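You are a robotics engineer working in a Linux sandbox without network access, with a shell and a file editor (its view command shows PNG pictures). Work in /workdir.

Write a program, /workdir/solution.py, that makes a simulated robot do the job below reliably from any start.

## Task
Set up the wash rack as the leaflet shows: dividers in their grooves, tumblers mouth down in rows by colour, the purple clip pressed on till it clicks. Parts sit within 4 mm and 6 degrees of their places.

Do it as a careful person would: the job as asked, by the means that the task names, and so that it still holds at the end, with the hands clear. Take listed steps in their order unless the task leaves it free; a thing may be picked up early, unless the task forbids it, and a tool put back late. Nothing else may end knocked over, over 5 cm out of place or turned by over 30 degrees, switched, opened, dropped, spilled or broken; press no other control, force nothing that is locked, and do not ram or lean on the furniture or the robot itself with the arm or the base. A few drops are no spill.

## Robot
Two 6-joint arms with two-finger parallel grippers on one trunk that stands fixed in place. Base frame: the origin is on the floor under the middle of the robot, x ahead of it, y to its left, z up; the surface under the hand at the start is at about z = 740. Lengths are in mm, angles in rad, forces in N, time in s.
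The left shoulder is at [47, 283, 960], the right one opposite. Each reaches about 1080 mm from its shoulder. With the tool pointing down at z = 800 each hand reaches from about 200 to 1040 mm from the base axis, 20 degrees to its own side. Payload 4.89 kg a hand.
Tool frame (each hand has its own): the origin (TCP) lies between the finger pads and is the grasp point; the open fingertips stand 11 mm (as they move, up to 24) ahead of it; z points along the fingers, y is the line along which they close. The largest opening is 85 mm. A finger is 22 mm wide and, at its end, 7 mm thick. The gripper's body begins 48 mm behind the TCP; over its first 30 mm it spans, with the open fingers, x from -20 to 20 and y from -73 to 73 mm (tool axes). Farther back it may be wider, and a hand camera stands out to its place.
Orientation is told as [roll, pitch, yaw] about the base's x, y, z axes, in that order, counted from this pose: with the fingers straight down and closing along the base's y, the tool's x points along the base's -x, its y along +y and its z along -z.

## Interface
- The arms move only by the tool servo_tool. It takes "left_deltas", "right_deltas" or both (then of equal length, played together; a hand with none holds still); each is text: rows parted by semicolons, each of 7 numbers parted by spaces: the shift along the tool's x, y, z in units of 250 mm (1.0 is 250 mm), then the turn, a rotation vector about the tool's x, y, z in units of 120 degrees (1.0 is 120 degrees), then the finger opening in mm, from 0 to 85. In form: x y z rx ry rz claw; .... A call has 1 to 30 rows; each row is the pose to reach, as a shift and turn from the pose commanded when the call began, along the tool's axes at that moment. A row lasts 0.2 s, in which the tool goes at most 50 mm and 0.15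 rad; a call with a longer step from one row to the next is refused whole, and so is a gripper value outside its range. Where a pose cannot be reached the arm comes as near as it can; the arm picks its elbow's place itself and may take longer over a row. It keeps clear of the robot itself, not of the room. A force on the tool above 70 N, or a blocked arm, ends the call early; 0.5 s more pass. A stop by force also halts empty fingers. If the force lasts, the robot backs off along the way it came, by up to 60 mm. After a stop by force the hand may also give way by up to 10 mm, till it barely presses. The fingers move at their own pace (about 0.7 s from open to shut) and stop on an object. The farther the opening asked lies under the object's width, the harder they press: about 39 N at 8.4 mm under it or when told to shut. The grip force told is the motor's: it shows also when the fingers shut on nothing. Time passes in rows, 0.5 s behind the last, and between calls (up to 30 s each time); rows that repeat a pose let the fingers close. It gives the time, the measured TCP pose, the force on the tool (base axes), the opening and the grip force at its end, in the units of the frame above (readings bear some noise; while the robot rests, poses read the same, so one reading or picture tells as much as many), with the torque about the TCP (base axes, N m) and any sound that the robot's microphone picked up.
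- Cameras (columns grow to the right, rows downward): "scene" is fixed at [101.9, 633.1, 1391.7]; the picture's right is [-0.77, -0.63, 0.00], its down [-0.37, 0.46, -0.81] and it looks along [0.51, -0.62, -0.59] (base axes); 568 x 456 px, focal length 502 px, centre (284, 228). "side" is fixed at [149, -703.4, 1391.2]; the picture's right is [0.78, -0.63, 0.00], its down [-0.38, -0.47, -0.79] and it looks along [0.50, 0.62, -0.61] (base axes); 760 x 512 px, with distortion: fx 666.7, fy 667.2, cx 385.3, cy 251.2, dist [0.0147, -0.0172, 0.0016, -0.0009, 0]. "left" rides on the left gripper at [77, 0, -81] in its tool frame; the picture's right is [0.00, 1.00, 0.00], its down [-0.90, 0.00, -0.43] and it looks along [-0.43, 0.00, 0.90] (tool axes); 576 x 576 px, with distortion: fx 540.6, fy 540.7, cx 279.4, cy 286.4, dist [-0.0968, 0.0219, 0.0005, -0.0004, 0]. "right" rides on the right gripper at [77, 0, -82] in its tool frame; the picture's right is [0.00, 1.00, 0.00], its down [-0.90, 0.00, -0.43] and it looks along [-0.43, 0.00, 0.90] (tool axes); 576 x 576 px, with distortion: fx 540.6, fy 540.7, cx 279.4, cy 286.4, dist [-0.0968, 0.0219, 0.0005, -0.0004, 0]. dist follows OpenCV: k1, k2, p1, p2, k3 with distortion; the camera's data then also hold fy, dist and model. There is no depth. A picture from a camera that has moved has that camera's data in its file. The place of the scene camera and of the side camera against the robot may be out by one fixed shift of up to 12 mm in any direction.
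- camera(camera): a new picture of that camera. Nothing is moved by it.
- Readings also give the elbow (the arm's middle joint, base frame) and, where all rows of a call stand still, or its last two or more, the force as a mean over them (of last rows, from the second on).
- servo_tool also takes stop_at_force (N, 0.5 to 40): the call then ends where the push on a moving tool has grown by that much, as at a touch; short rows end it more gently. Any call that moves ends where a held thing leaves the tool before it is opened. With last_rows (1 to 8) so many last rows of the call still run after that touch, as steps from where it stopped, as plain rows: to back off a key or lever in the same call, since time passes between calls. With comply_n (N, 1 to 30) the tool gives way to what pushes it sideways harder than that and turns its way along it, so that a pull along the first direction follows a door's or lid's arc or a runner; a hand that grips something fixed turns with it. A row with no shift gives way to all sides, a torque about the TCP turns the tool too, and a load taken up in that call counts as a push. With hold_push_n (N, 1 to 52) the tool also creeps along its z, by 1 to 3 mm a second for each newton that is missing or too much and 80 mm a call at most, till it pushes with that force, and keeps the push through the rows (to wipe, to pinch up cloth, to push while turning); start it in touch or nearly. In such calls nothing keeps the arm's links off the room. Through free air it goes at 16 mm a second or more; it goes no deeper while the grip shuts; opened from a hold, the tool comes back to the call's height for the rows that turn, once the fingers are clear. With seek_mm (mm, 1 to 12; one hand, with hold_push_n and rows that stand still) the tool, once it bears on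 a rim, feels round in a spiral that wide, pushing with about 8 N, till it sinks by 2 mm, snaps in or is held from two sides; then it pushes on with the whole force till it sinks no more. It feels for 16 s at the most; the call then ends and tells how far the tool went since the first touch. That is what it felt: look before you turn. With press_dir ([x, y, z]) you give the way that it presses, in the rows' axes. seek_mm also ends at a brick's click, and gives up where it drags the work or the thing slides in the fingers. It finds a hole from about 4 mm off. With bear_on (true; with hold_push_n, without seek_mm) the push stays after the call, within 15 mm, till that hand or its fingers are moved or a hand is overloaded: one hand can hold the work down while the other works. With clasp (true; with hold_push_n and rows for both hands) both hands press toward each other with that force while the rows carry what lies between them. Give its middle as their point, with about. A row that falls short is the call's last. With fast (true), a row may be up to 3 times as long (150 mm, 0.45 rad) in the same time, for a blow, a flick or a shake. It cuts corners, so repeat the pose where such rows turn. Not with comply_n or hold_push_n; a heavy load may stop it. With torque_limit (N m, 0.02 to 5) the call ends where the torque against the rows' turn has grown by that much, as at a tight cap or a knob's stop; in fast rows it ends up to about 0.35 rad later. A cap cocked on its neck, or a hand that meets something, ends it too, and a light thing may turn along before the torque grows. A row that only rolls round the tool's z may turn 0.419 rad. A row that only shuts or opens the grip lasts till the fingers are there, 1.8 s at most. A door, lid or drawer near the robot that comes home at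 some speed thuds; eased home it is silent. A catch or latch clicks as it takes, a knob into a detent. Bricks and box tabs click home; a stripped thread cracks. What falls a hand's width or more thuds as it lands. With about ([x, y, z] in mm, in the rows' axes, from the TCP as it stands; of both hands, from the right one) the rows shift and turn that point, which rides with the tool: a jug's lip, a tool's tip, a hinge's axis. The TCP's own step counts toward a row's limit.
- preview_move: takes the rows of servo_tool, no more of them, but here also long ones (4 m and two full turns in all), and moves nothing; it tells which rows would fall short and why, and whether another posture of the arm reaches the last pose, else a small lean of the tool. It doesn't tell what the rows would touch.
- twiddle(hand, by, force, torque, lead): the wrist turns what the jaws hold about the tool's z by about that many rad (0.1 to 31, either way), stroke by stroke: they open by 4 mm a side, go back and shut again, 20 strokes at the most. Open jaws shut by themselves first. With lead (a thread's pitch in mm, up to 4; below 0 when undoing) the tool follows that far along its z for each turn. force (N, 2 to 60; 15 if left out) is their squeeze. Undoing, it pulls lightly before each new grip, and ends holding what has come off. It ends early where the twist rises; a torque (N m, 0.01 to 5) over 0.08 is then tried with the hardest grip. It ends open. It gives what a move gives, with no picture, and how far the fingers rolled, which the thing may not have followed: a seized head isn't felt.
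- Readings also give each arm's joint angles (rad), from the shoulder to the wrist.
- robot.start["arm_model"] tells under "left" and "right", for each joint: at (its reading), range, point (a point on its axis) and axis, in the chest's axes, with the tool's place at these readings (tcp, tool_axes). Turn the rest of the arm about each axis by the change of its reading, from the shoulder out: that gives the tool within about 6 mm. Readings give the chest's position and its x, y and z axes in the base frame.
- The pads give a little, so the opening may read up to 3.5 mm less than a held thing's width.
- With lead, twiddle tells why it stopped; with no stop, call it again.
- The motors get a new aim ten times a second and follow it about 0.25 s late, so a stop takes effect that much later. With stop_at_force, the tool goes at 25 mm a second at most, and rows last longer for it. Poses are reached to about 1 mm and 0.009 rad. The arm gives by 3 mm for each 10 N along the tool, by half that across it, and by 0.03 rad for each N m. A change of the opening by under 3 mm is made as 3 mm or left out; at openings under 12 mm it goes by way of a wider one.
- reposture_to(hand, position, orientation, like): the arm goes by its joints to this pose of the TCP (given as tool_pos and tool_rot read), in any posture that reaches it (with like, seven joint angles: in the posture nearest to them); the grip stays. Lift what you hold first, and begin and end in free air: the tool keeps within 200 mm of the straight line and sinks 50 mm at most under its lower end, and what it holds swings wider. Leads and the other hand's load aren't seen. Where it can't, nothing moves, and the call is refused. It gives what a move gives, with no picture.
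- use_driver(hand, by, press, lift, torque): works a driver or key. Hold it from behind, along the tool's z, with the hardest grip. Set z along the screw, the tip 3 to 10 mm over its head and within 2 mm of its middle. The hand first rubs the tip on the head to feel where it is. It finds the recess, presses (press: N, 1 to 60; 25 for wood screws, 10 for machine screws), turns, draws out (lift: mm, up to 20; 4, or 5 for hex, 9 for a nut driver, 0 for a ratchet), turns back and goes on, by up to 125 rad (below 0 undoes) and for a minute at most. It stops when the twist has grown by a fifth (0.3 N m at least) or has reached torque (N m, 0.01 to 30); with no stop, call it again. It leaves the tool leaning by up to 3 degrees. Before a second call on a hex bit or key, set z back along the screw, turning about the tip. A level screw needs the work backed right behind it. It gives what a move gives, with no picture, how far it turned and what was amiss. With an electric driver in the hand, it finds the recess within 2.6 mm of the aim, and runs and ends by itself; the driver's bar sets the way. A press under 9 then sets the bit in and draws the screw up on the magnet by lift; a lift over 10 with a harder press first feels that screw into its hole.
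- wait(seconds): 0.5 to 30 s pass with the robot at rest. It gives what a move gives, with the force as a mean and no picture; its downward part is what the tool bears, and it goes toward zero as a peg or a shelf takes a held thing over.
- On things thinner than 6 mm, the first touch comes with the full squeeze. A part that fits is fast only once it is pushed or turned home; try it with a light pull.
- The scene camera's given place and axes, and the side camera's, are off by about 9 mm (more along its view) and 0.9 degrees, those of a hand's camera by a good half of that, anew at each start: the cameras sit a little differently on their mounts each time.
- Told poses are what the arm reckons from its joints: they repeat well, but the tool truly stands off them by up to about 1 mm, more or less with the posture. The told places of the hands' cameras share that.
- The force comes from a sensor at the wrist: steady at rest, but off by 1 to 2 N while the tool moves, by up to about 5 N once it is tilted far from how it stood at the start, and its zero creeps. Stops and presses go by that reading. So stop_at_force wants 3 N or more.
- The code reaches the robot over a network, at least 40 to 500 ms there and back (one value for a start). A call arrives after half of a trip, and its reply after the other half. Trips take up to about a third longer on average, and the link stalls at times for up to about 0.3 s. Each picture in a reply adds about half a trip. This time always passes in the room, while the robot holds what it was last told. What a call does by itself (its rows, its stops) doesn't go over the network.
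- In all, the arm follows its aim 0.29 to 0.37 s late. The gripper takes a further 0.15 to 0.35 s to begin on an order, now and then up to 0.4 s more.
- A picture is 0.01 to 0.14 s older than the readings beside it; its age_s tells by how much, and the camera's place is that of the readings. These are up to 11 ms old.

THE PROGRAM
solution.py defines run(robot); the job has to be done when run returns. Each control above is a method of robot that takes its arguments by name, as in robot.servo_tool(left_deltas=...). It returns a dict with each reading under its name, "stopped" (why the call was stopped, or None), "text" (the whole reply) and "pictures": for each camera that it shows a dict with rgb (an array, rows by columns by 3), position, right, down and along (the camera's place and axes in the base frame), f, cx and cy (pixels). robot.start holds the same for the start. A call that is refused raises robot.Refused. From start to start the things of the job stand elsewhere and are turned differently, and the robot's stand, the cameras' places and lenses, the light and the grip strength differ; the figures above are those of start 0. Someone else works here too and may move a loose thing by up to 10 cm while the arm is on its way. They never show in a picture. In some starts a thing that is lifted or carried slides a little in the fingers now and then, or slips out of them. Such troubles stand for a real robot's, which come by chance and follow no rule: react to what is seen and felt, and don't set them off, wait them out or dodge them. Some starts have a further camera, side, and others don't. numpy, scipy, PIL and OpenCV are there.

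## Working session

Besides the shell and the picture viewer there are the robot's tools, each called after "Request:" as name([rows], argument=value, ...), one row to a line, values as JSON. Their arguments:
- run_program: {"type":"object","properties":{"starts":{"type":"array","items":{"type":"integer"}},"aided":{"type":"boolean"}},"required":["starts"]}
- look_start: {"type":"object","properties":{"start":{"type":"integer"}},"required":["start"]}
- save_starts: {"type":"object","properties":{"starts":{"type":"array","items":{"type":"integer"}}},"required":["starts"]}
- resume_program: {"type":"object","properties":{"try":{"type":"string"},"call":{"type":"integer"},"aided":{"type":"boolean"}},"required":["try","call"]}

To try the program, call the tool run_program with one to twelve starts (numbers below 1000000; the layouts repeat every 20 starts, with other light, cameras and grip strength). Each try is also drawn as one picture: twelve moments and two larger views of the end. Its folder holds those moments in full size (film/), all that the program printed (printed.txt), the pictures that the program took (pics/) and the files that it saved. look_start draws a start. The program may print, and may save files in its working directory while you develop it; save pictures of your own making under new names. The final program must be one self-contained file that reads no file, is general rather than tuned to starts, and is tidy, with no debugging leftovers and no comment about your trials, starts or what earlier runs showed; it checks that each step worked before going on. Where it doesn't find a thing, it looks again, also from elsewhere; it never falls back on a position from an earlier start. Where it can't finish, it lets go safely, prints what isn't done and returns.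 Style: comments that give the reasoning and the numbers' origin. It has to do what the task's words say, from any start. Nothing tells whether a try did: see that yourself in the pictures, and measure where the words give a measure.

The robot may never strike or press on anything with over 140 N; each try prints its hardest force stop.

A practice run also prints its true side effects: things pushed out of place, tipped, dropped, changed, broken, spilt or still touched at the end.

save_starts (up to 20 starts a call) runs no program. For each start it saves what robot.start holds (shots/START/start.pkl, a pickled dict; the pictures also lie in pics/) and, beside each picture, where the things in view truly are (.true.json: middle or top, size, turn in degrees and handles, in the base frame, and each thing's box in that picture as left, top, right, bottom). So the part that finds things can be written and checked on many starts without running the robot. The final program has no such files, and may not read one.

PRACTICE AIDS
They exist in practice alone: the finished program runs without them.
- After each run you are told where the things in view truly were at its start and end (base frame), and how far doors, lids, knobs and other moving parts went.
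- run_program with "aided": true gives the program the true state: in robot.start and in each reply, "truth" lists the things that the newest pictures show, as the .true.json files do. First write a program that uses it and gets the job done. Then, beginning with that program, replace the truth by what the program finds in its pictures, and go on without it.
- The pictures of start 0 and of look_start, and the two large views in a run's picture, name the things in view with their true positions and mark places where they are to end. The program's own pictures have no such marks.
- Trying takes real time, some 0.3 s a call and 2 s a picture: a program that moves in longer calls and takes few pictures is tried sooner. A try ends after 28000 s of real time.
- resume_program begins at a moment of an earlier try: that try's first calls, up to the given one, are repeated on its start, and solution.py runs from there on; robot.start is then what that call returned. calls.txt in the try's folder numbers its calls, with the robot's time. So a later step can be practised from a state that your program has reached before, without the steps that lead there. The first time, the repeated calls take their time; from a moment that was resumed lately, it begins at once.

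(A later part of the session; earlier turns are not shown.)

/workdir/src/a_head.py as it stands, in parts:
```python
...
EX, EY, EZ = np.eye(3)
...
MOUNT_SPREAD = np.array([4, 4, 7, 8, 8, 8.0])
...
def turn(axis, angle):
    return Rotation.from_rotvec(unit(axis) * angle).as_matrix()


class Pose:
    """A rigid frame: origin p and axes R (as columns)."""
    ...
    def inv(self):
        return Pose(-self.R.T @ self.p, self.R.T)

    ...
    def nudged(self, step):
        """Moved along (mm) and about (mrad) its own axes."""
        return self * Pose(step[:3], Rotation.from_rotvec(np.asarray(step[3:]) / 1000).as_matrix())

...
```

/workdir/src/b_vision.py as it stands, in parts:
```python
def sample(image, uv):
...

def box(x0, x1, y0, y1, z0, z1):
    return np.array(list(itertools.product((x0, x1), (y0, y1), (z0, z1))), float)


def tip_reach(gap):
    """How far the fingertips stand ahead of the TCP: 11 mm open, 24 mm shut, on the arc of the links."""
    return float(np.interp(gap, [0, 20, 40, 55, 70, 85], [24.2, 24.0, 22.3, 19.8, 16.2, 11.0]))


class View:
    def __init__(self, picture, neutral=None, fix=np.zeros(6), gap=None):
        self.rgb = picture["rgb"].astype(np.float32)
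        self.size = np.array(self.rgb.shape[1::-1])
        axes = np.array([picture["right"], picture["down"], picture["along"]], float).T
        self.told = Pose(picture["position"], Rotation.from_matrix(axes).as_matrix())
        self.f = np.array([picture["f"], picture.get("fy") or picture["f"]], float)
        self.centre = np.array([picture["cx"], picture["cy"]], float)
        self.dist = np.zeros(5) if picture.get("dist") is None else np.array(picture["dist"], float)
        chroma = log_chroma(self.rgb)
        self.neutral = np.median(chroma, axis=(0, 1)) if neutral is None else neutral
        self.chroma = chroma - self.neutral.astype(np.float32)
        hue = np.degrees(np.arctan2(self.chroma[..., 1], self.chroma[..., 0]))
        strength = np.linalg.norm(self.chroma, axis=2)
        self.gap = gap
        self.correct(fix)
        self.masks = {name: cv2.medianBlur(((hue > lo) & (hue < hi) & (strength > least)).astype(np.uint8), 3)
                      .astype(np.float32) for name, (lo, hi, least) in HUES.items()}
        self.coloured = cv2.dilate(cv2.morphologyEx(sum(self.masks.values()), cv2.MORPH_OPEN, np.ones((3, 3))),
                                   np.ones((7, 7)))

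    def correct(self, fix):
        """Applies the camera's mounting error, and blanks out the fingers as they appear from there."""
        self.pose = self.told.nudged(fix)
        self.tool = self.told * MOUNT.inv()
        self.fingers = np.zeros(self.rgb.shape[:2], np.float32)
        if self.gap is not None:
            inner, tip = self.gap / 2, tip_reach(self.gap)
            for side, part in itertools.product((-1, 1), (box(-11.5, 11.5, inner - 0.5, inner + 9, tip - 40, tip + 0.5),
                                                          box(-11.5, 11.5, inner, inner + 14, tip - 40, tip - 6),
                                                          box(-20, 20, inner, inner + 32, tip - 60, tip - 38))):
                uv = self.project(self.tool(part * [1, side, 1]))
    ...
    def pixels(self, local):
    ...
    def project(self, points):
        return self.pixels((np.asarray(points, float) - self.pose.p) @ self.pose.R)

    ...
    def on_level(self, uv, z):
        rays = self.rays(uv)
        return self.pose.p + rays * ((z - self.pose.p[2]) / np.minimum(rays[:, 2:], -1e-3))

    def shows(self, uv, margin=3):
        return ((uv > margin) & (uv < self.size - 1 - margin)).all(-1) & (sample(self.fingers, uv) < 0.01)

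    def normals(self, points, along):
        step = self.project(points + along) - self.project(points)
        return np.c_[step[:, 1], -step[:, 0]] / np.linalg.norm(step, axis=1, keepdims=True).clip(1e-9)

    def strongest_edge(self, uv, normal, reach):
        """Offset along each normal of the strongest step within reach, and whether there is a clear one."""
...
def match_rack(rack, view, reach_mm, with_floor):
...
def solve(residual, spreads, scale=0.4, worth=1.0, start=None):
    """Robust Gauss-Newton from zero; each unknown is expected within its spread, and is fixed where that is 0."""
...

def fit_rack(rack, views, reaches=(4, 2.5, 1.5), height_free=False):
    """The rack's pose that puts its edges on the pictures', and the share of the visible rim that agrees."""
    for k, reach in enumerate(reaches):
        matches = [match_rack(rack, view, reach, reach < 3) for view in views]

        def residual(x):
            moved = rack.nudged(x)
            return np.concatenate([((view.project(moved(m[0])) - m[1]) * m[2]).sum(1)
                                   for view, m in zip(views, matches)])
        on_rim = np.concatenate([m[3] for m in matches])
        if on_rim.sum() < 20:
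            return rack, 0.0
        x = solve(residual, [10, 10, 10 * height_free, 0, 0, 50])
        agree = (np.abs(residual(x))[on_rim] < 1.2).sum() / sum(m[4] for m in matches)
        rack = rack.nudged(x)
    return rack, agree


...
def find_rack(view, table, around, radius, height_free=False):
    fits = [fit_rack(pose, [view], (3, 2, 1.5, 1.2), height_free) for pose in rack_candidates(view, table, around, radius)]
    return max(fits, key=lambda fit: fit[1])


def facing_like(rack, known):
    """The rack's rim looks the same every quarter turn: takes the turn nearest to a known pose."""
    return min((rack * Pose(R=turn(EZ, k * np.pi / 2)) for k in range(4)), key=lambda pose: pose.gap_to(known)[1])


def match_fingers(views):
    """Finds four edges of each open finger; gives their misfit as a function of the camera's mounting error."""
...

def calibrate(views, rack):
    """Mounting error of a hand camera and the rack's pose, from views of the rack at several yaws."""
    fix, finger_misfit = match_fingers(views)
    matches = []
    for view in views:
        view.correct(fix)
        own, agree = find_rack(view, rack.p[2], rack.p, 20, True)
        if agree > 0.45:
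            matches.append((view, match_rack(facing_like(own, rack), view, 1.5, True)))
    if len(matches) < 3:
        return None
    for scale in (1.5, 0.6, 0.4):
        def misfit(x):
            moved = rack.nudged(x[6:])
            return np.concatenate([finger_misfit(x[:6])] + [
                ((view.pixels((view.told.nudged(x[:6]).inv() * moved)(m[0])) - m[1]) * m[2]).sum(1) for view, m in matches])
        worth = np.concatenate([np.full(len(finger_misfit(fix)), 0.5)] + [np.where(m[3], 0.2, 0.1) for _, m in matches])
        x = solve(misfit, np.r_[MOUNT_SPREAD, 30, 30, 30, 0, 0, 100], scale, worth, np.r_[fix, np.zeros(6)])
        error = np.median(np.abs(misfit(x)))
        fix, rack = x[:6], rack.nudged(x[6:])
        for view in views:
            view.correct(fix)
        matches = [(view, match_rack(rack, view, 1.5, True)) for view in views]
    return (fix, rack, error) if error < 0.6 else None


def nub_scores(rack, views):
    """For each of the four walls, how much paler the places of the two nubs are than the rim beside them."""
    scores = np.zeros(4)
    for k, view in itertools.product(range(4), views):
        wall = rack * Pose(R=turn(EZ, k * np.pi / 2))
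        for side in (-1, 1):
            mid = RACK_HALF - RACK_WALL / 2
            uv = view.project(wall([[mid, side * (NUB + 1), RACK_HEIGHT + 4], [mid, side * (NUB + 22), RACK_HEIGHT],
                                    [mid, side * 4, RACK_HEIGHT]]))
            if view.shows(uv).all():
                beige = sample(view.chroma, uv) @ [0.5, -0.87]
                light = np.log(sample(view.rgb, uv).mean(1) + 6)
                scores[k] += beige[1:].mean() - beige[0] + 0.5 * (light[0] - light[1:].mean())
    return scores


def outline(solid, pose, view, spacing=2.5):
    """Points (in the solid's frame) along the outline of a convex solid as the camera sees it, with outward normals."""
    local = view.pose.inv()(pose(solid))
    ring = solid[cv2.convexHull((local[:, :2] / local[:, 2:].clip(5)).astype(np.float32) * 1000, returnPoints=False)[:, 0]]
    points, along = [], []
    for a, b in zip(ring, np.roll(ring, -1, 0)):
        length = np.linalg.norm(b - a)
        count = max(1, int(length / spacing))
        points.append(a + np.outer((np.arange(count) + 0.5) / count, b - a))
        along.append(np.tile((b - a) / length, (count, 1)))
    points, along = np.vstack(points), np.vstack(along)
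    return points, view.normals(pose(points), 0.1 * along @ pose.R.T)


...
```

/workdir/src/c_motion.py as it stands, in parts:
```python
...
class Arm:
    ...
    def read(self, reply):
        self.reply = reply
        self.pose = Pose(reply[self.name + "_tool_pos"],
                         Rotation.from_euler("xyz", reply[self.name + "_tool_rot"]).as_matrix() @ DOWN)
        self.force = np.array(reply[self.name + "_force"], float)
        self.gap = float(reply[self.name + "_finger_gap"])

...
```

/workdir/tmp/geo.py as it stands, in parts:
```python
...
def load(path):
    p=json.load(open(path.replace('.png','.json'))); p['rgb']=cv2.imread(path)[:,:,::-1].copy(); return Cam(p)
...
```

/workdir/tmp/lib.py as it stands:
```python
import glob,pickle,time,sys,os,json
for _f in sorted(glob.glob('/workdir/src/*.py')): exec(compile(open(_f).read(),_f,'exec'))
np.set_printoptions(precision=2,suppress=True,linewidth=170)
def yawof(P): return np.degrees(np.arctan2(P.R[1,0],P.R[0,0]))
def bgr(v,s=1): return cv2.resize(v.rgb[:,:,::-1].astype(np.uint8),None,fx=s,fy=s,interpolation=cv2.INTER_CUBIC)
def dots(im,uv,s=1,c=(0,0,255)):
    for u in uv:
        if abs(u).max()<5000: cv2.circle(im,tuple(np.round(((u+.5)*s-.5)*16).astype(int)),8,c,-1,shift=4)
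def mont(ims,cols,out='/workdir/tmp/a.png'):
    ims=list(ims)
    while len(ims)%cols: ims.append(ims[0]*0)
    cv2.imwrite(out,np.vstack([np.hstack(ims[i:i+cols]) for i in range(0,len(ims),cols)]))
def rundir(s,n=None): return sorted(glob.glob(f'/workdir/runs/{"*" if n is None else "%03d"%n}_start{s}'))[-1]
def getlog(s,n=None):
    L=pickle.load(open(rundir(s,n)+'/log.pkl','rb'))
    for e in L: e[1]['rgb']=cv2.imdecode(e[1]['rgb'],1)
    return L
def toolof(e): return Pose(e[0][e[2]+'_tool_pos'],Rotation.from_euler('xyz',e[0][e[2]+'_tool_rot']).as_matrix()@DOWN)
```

View /workdir/tmp/a.png

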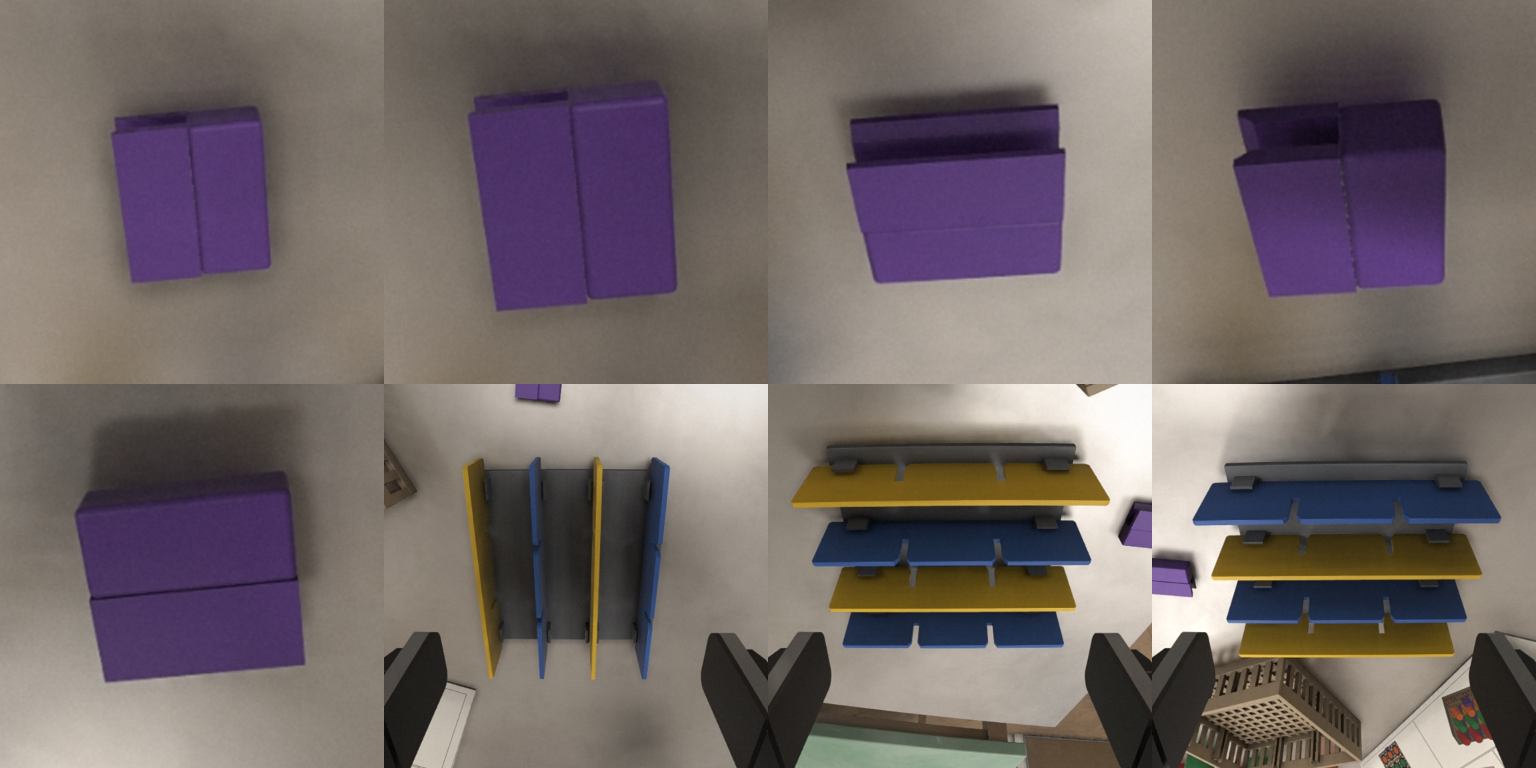

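```bash
cd /workdir; python - <<'E'
s=open('src/b_vision.py').read()
i=s.index('def outline(')
j=s.index('def calibrate(')
k=s.index('def nub_scores(')
cal='''def calibrate(views, rack):
    """Mounting error of a hand camera and the rack's pose, from views of the rack at several yaws."""
    fix, finger_misfit = match_fingers(views)

    def joint_fit(matches, fix, rack, scale):
        def misfit(x):
            moved = rack.nudged(x[6:])
            return np.concatenate([finger_misfit(x[:6])] + [
                ((view.pixels((view.told.nudged(x[:6]).inv() * moved)(m[0])) - m[1]) * m[2]).sum(1) for view, m in matches])
        worth = np.concatenate([np.full(len(finger_misfit(fix)), 0.5)] + [np.where(m[3], 0.2, 0.1) for _, m in matches])
        x = solve(misfit, np.r_[MOUNT_SPREAD, 30, 30, 30, 0, 0, 100], scale, worth, np.r_[fix, np.zeros(6)])
        return x[:6], rack.nudged(x[6:])

    singles = []
    for view in views:
        view.correct(fix)
        own, agree = find_rack(view, rack.p[2], rack.p, 20, True)
        if agree > 0.45:
            singles.append((view, match_rack(facing_like(own, rack), view, 1.5, True)))
    # A single view may lock onto the wrong edge of a wall, so each is left out in turn until all agree.
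    for left_out in [None, *range(len(singles))]:
        matches, guess = [single for k, single in enumerate(singles) if k != left_out], (fix, rack)
        if len(matches) < 3:
            break
        for scale in (1.5, 0.6, 0.4):
            guess = joint_fit(matches, *guess, scale)
            for view in views:
                view.correct(guess[0])
            matches = [(view, match_rack(guess[1], view, 1.5, True)) for view in views]
        if all(rim_agreement(guess[1], view) > 0.55 for view in views):
            return guess
    return None


'''
s=s[:j]+cal+s[k:i]
s=s.replace('''def fit_rack(rack, views, reaches=(4, 2.5, 1.5), height_free=False):
    """The rack's pose that puts its edges on the pictures', and the share of the visible rim that agrees."""
    for k, reach in enumerate(reaches):
        matches = [match_rack(rack, view, reach, reach < 3) for view in views]

        def residual(x):
            moved = rack.nudged(x)
            return np.concatenate([((view.project(moved(m[0])) - m[1]) * m[2]).sum(1)
                                   for view, m in zip(views, matches)])
        on_rim = np.concatenate([m[3] for m in matches])
        if on_rim.sum() < 20:
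            return rack, 0.0
        x = solve(residual, [10, 10, 10 * height_free, 0, 0, 50])
        agree = (np.abs(residual(x))[on_rim] < 1.2).sum() / sum(m[4] for m in matches)
        rack = rack.nudged(x)
    return rack, agree
''','''def misfit_of(pose, views, matches):
    """Pixels between a posed thing's edge points and the edges matched to them, across those edges."""
    return np.concatenate([((view.project(pose(m[0])) - m[1]) * m[2]).sum(1) for view, m in zip(views, matches)])


def rim_agreement(rack, view):
    """The share of the rim in sight that lies on an edge of the picture."""
    match = match_rack(rack, view, 1.5, False)
    return (np.abs(misfit_of(rack, [view], [match])) < 1.2).sum() / max(match[4], 40)


def fit_rack(rack, view, reaches=(3, 2, 1.5, 1.2), height_free=False):
    """The pose nearby that puts the rack's edges on the picture's, and how well the rim agrees then."""
    for reach in reaches:
        match = match_rack(rack, view, reach, reach < 3)
        if match[3].sum() < 20:
            return rack, 0.0
        rack = rack.nudged(solve(lambda x: misfit_of(rack.nudged(x), [view], [match]), [10, 10, 10 * height_free, 0, 0, 50]))
    return rack, rim_agreement(rack, view)
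''').replace("fit_rack(pose, [view], (3, 2, 1.5, 1.2), height_free)","fit_rack(pose, view, height_free=height_free)")
s+='''def outline(solid, pose, view, spacing):
    """Points (in the solid's frame) along the outline that the camera sees, with outward normals in the picture."""
    hulls, edges = [], []
    for piece in solid:
        local = view.pose.inv()(pose(piece))
        flat = (1000 * local[:, :2] / local[:, 2:].clip(5)).astype(np.float32)
        ring = cv2.convexHull(flat, returnPoints=False)[:, 0]
        hulls.append(flat[ring])
        a, run = piece[ring], piece[np.roll(ring, -1)] - piece[ring]
        length = np.linalg.norm(run, axis=1)
        ends = np.cumsum(length)
        walked = np.arange(spacing / 2, ends[-1], spacing)
        k = np.searchsorted(ends, walked)
        along = run[k] / length[k, None]
        edges.append((a[k] + along * (walked - ends[k] + length[k])[:, None], along))
    points, along = (np.vstack(column) for column in zip(*edges))
    normal = view.normals(pose(points), 0.1 * along @ pose.R.T)
    local = view.pose.inv()(pose(points))
    beyond = 1000 * local[:, :2] / local[:, 2:].clip(5) + 2 * normal
    free = local[:, 2] > 30
    if len(solid) > 1:
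        free &= [all(cv2.pointPolygonTest(hull, tuple(point), False) < 0 for hull in hulls) for point in beyond]
    return points[free], normal[free]


def match_outline(part, pose, view, reach_mm, keep=None):
    """Where the part's colour ends next to each outline point; also how many of the points are in sight."""
    points, normal = outline(part.solid, pose, view, part.spacing)
    uv = view.project(pose(points))
    free = view.shows(uv, 5) & view.shows(uv + 4 * normal, 2)
    if keep is not None:
        free &= keep(points)
    points, normal, uv = points[free], normal[free], uv[free]
    if not len(uv):
        return points, uv, normal, 0
    reach = max(3, round(reach_mm * view.f[0] / np.linalg.norm(pose.p - view.pose.p)))
    steps = np.arange(-reach - 2, reach + 3)
    line = uv[:, None] + normal[:, None] * steps[:, None]
    inside = sample(view.masks[part.colour], line) > 0.5
    ends = inside[:, :-3] & inside[:, 1:-2] & ~inside[:, 2:-1] & ~inside[:, 3:] & view.shows(line[:, 3:], 1)
    nearest = np.where(ends, np.abs(steps[1:-2] + 0.5), np.inf).argmin(1)
    rough = uv + normal * (steps[1:-2][nearest, None] + 0.5)
    offset, clear = view.strongest_edge(rough, normal, 3)
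    good = ends.any(1) & clear
    return points[good], (rough + normal * offset[:, None])[good], normal[good], len(uv)


def fit_part(part, pose, views, spreads, reaches=(8, 4, 2), keep=None, axes=np.eye(3)):
    """Fits a part's outline to its colour, free along and about the given axes as far as the spreads allow.

    Gives the pose and the share of the outline in sight that agrees.
    """
    frame = Pose(pose.p, axes)
    inner, x, agree = frame.inv() * pose, np.zeros(6), 0.0
    for reach in reaches:
        matches = [match_outline(part, frame.nudged(x) * inner, view, reach, keep) for view in views]
        if sum(len(m[0]) for m in matches) < 10:
            return pose, 0.0

        def misfit(x):
            return misfit_of(frame.nudged(x) * inner, views, matches)
        x = solve(misfit, spreads, 0.7, 0.3, x)
        agree = (np.abs(misfit(x)) < 1.8).sum() / sum(m[3] for m in matches)
    return frame.nudged(x) * inner, agree


def blobs(view, colour, least):
    """The pixels (column, row) of each patch of a colour, largest first."""
    count, labels, stats, _ = cv2.connectedComponentsWithStats((view.masks[colour] * (1 - view.fingers)).astype(np.uint8))
    order = 1 + np.argsort(-stats[1:, cv2.CC_STAT_AREA])
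    return [np.argwhere(labels == k)[:, ::-1] for k in order if stats[k, cv2.CC_STAT_AREA] >= least]


def distinct(fits, apart):
    """Of fits (pose, agreement) closer together than apart, the best one each; the best first."""
    kept = []
    for pose, agree in sorted(fits, key=lambda fit: -fit[1]):
        if all(np.linalg.norm(pose.p - other.p) > apart for other, _ in kept):
            kept.append((pose, agree))
    return kept


def standing_tumblers(part, view, level):
    """Tumblers standing on a level: places where the whole outline is filled with the colour, fitted to its edge."""
    mask = view.masks[part.colour]
    rows, cols = np.nonzero(cv2.erode(mask, np.ones((9, 9)))[::4, ::4])
    if not len(rows):
        return []
    places = view.on_level(4.0 * np.c_[cols, rows], level + TUMBLER_HEIGHT - 5)
    places = np.unique(np.round(places[np.linalg.norm(places - view.pose.p, axis=1) < 900] / 3) * 3, axis=0)
    places[:, 2] = level
    probe = cone([(3, MOUTH_RADIUS - 3), (TUMBLER_HEIGHT - 3, FOOT_RADIUS - 2)])[::3]
    uv = view.project(places[:, None] + probe)
    seen = view.shows(uv)
    own = sample(mask, uv) * seen
    hidden = np.maximum(~seen, sample(view.coloured, uv)) * (1 - own)
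    hidden[:, len(probe) // 2:] *= 0.5
    score = (own + 0.7 * hidden).mean(1)
    fits = []
    while len(score) and score.max() > 0.8:
        place = places[score > score.max() - 0.01]
        place = place[np.linalg.norm(place - place[0], axis=1) < 12].mean(0)
        fits.append(fit_part(part, Pose(place), [view], ON_LEVEL * [1, 1, 0, 0, 0, 0]))
        score[np.linalg.norm(places - place, axis=1) < 20] = 0
    return distinct([fit for fit in fits if fit[1] > 0.45], 45)


def standing_dividers(part, view, level):
    """Dividers standing on edge on a level, seen from above: long thin patches of the colour."""
    fits = []
    for uv in blobs(view, part.colour, 150):
        flat = view.on_level(uv, level + 0.75 * DIVIDER_HEIGHT)[:, :2]
        middle = flat.mean(0)
        along = np.linalg.svd(flat - middle, full_matrices=False)[2][0]
        run = (flat - middle) @ along
        if 100 < np.ptp(run) < 280:
            axes = turn(EZ, np.arctan2(along[1], along[0]))
            for centre in (run.min() + DIVIDER_HALF, run.max() - DIVIDER_HALF):
                start = Pose([*middle + centre * along, level], axes)
                fits.append(fit_part(part, start, [view], ON_LEVEL, (14, 8, 4, 2), axes=axes))
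    return distinct([fit for fit in fits if fit[1] > 0.45], 25)


def silhouette(solid, pose, view, shrink):
    mask = np.zeros(view.size[::-1] // shrink, np.uint8)
    for piece in solid:
        uv = (view.project(pose(piece)) + 0.5) / shrink - 0.5
        cv2.fillConvexPoly(mask, cv2.convexHull(np.round(8 * uv.clip(-2000, 2000)).astype(np.int32)), 1, shift=3)
    return mask


def resting_poses(part, views, level):
    """Poses in which a part could rest on a level and fill the first view's largest patch of its colour; best first."""
    view, fits = views[0], []
    for uv in blobs(view, part.colour, 100)[:1]:
        patch = np.zeros(view.size[::-1] // 2, np.uint8)
        patch[tuple((uv // 2).clip(0, view.size // 2 - 1).T[::-1])] = 1
        points = np.vstack(part.solid)
        for attitude in part.attitudes:
            turned = points @ attitude.T
            middle = (turned.min(0) + turned.max(0)) / 2
            centre = view.on_level(uv.mean(0), level + np.ptp(turned[:, 2]) / 2)[0]
            poses = [Pose(centre, turn(EZ, yaw)) * Pose(-middle, attitude) for yaw in np.radians(np.arange(0, 360, 7.5))]
            masks = [silhouette(part.solid, pose, view, 2) for pose in poses]
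            overlap = np.array([(mask & patch).sum() / max(1, (mask | patch).sum()) for mask in masks])
            peaks = np.flatnonzero((overlap >= np.roll(overlap, 1)) & (overlap > np.roll(overlap, -1)) & (overlap > 0.5))
            fits += [fit_part(part, poses[k], views, ON_LEVEL, (5, 3, 1.5)) for k in peaks]
    return sorted(fits, key=lambda fit: -fit[1])
'''
open('src/b_vision.py','w').write(s)
a=open('src/a_head.py').read()
a+='''def box(x0, x1, y0, y1, z0, z1):
    return np.array(list(itertools.product((x0, x1), (y0, y1), (z0, z1))), float)


def cone(profile):
    angles = np.linspace(0, 2 * np.pi, 48, endpoint=False)
    return np.array([(r * np.cos(a), r * np.sin(a), z) for z, r in profile for a in angles])


TUMBLER_HEIGHT, MOUTH_RADIUS, FOOT_RADIUS = 86.0, 28.75, 21.67
DIVIDER_HALF, DIVIDER_HEIGHT, STAND_FLOOR = 100.5, 51.0, 7.5
CLIP_HALF = 18.0
ON_LEVEL = np.array([10, 10, 0, 0, 0, 100.0])


class Part:
    def __init__(self, colour):
        self.colour = colour


class Tumbler(Part):
    """Origin in the middle of the mouth, z towards the foot."""
    solid = [cone([(0, MOUTH_RADIUS), (76, 22.65), (TUMBLER_HEIGHT, FOOT_RADIUS)])]
    spacing = 2.5
    attitudes = [turn(EY, np.pi / 2 + np.arctan(6.1 / 76)), turn(EY, np.pi)]


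class Divider(Part):
    """Origin in the middle of the lower edge, x along it, z up."""
    solid = [np.vstack([box(cut - DIVIDER_HALF, DIVIDER_HALF - cut, -2, 2, rise, DIVIDER_HEIGHT - rise)
                        for cut, rise in ((0, 3), (3, 0))])]
    spacing = 1.5
    attitudes = [turn(EX, np.pi / 2)]


class Clip(Part):
    """Origin at the bottom of the slot, y along the slot, z towards the back."""
    solid = [np.vstack([box(-6, 6, -18.7, 18.7, 0, 17.2), box(-5.2, 5.2, -19.5, 19.5, 0, 17.2),
                        box(-5.2, 5.2, -18.7, 18.7, 0, CLIP_HALF)]),
             *(np.vstack([box(3.25, 6.7, -20, 20, -15.8, 0), box(5.5, 6.7, -20, 20, -CLIP_HALF, 0)]) * [side, 1, 1]
               for side in (-1, 1))]
    spacing = 1.0
    attitudes = [np.eye(3), turn(EY, np.pi / 2), turn(EX, np.pi / 2), turn(EY, np.pi)]


'''
open('src/a_head.py','w').write(a)
s=open('src/b_vision.py').read()
s=s.replace('''def box(x0, x1, y0, y1, z0, z1):
    return np.array(list(itertools.product((x0, x1), (y0, y1), (z0, z1))), float)


''','')
open('src/b_vision.py','w').write(s.lstrip('\n')+'\n\n')
E
cd tmp; cat > t7.py <<'E'
from lib import *
ims=[]
for s in range(20):
    V=pickle.load(open(rundir(s,7 if s<10 else 8)+'/views.pkl','rb'))
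    vl=View(V[1][1],gap=85); vl.correct(match_fingers([vl])[0])
    vr=View(V[0][1],gap=85); vr.correct(match_fingers([vr])[0])
    t=time.time(); out=[]
    im=bgr(vl); im2=bgr(vr)
    for c in ('blue','yellow'):
        P=Divider(c); f=standing_dividers(P,vl,747.5); out.append([round(float(a),2) for p,a in f])
        for p,a in f: dots(im,vl.project(p(outline(P.solid,p,vl,4)[0])))
    t1=time.time()
    for c in ('red','green','orange'):
        P=Tumbler(c); f=standing_tumblers(P,vr,740); out.append([round(float(a),2) for p,a in f])
        for p,a in f: dots(im2,vr.project(p(outline(P.solid,p,vr,4)[0])),c=(255,0,0))
    t2=time.time()
    f=resting_poses(Clip('purple'),[vl],740)
    print(s,out,[(round(float(a),2),p.R[2].round().astype(int).tolist()) for p,a in f[:3]],round(t1-t,1),round(t2-t1,1),round(time.time()-t2,1))
E
python t7.py
```

```text
0 [[0.73, 0.68], [0.94, 0.45], [1.0, 1.0, 1.0], [1.0, 1.0, 0.99], [1.0, 1.0, 1.0]] [(0.98, [-1, 0, 0]), (0.98, [-1, 0, 0]), (0.56, [-1, 0, 0])] 0.1 0.1 0.1
1 [[0.93, 0.82], [0.84, 0.51], [1.0, 1.0, 0.98], [1.0, 0.98, 0.98], [0.97, 0.95, 0.82]] [(0.99, [-1, 0, 0]), (0.97, [-1, 0, 0]), (0.63, [-1, 0, 0])] 0.1 0.1 0.3
2 [[0.92, 0.9], [0.5], [1.0, 1.0], [1.0, 1.0, 1.0], [1.0, 1.0, 1.0]] [(0.72, [0, 0, 1]), (0.72, [0, 0, 1]), (0.7, [0, 0, -1])] 0.1 0.1 0.1
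3 [[0.96, 0.72], [0.59], [1.0, 1.0, 1.0], [1.0, 0.99, 0.87], [0.93, 0.93, 0.92]] [(0.99, [-1, 0, 0]), (0.99, [-1, 0, 0]), (0.63, [-1, 0, 0])] 0.1 0.1 0.2
4 [[0.77, 0.71], [0.93], [1.0, 0.94, 0.93], [1.0, 1.0, 1.0], [1.0, 1.0, 1.0]] [(0.99, [-1, 0, 0]), (0.98, [-1, 0, 0]), (0.61, [-1, 0, 0])] 0.1 0.1 0.2
5 [[0.91, 0.9], [0.88, 0.81], [1.0, 1.0, 1.0], [1.0, 1.0, 0.95], [1.0, 1.0, 1.0]] [(0.82, [0, 0, 1]), (0.82, [0, 0, 1]), (0.73, [0, 0, -1])] 0.1 0.1 0.1
6 [[0.83, 0.68], [0.87], [1.0, 1.0, 1.0], [1.0, 1.0, 1.0], [1.0, 1.0, 1.0]] [(0.99, [-1, 0, 0]), (0.96, [-1, 0, 0]), (0.7, [-1, 0, 0])] 0.1 0.1 0.3
7 [[0.89, 0.84], [0.85, 0.53], [0.99, 0.88, 0.84], [1.0, 1.0, 0.97], [1.0, 0.91, 0.89]] [(0.99, [-1, 0, 0]), (0.99, [-1, 0, 0]), (0.62, [-1, 0, 0])] 0.1 0.1 0.2
8 [[0.91, 0.81], [0.93, 0.48], [1.0, 1.0, 1.0], [1.0, 0.98, 0.89], [1.0, 1.0, 0.97]] [(1.0, [-1, 0, 0]), (0.99, [-1, 0, 0]), (0.68, [0, 0, -1])] 0.1 0.1 0.2
9 [[0.98, 0.61], [0.63, 0.51], [1.0, 1.0, 1.0], [1.0, 1.0, 0.95], [1.0, 1.0, 0.92]] [(0.99, [-1, 0, 0]), (0.99, [-1, 0, 0]), (0.63, [0, 0, 1])] 0.1 0.1 0.2
10 [[0.91, 0.9], [0.69, 0.58], [1.0, 1.0, 0.98], [1.0, 1.0, 0.77], [1.0, 1.0, 1.0]] [(0.99, [-1, 0, 0]), (0.98, [-1, 0, 0]), (0.6, [-1, 0, 0])] 0.1 0.1 0.2
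11 [[0.88, 0.72], [0.93, 0.61], [1.0, 1.0, 0.99], [1.0, 1.0, 0.98], [1.0, 1.0, 0.97]] [(0.99, [-1, 0, 0]), (0.99, [-1, 0, 0]), (0.62, [-1, 0, 0])] 0.1 0.1 0.2
12 [[0.9, 0.79], [0.84, 0.74], [1.0, 1.0, 1.0], [1.0, 0.93, 0.88], [1.0, 1.0, 1.0]] [(0.99, [-1, 0, 0]), (0.99, [-1, 0, 0]), (0.58, [-1, 0, 0])] 0.1 0.1 0.1
13 [[0.78, 0.63], [0.86], [1.0, 1.0, 1.0], [1.0, 1.0, 0.99], [1.0, 0.87]] [(0.99, [-1, 0, 0]), (0.96, [-1, 0, 0]), (0.66, [-1, 0, 0])] 0.1 0.1 0.2
14 [[0.79, 0.75], [0.89, 0.47], [1.0, 1.0, 1.0], [1.0, 1.0, 0.97], [1.0, 1.0, 1.0]] [(0.95, [0, 0, 1]), (0.95, [0, 0, 1]), (0.79, [0, 0, -1])] 0.1 0.1 0.2
15 [[0.96, 0.87], [0.56, 0.49], [1.0, 1.0], [1.0, 1.0, 1.0], [1.0, 1.0]] [(0.99, [-1, 0, 0]), (0.98, [-1, 0, 0]), (0.56, [-1, 0, 0])] 0.1 0.0 0.1
16 [[0.87, 0.86], [0.9, 0.64], [1.0, 1.0, 1.0], [1.0, 0.98, 0.92], [1.0, 1.0, 0.95]] [(0.99, [-1, 0, 0]), (0.98, [-1, 0, 0]), (0.52, [-1, 0, 0])] 0.1 0.1 0.2
17 [[0.96, 0.74], [0.56, 0.45], [1.0, 1.0, 1.0], [1.0, 0.9, 0.89], [1.0, 1.0, 1.0]] [(0.82, [-1, 0, 0]), (0.8, [-1, 0, 0]), (0.61, [0, 1, 0])] 0.1 0.1 0.2
18 [[0.94, 0.63], [0.61, 0.48], [1.0, 1.0, 1.0], [1.0, 1.0, 0.88], [1.0, 1.0, 0.99]] [(0.99, [-1, 0, 0]), (0.97, [-1, 0, 0]), (0.78, [0, 1, 0])] 0.1 0.1 0.3
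19 [[0.92, 0.79], [0.45], [1.0, 1.0], [1.0, 1.0, 0.98], [1.0, 1.0, 0.92]] [(0.99, [-1, 0, 0]), (0.98, [-1, 0, 0]), (0.63, [-1, 0, 0])] 0.1 0.1 0.2
```

```bash
cd /workdir/tmp; cat > t8.py <<'E'
from lib import *
ims=[]
for s in (0,3,2,19,17,6):
    V=pickle.load(open(rundir(s,7 if s<10 else 8)+'/views.pkl','rb'))
    vl=View(V[1][1],gap=85); vl.correct(match_fingers([vl])[0])
    im=bgr(vl,2)
    m=cv2.resize(vl.masks['yellow'],None,fx=2,fy=2)>.5
    im2=im.copy(); im2[m]=(0,0,255)
    for c in ('blue','yellow'):
        P=Divider(c); f=standing_dividers(P,vl,747.5)
        for p,a in f: dots(im,vl.project(p(outline(P.solid,p,vl,4)[0])),2)
    r,c=np.nonzero(m[:700]); r0,c0=int(np.median(r))+200,int(np.median(c))+240
    ims+=[cv2.copyMakeBorder(i,200,200,200,200,0)[r0-220:r0+260,c0-190:c0+190] for i in (im,im2)]
mont(ims,4)
E
python t8.py
```

```text
(no output)
```

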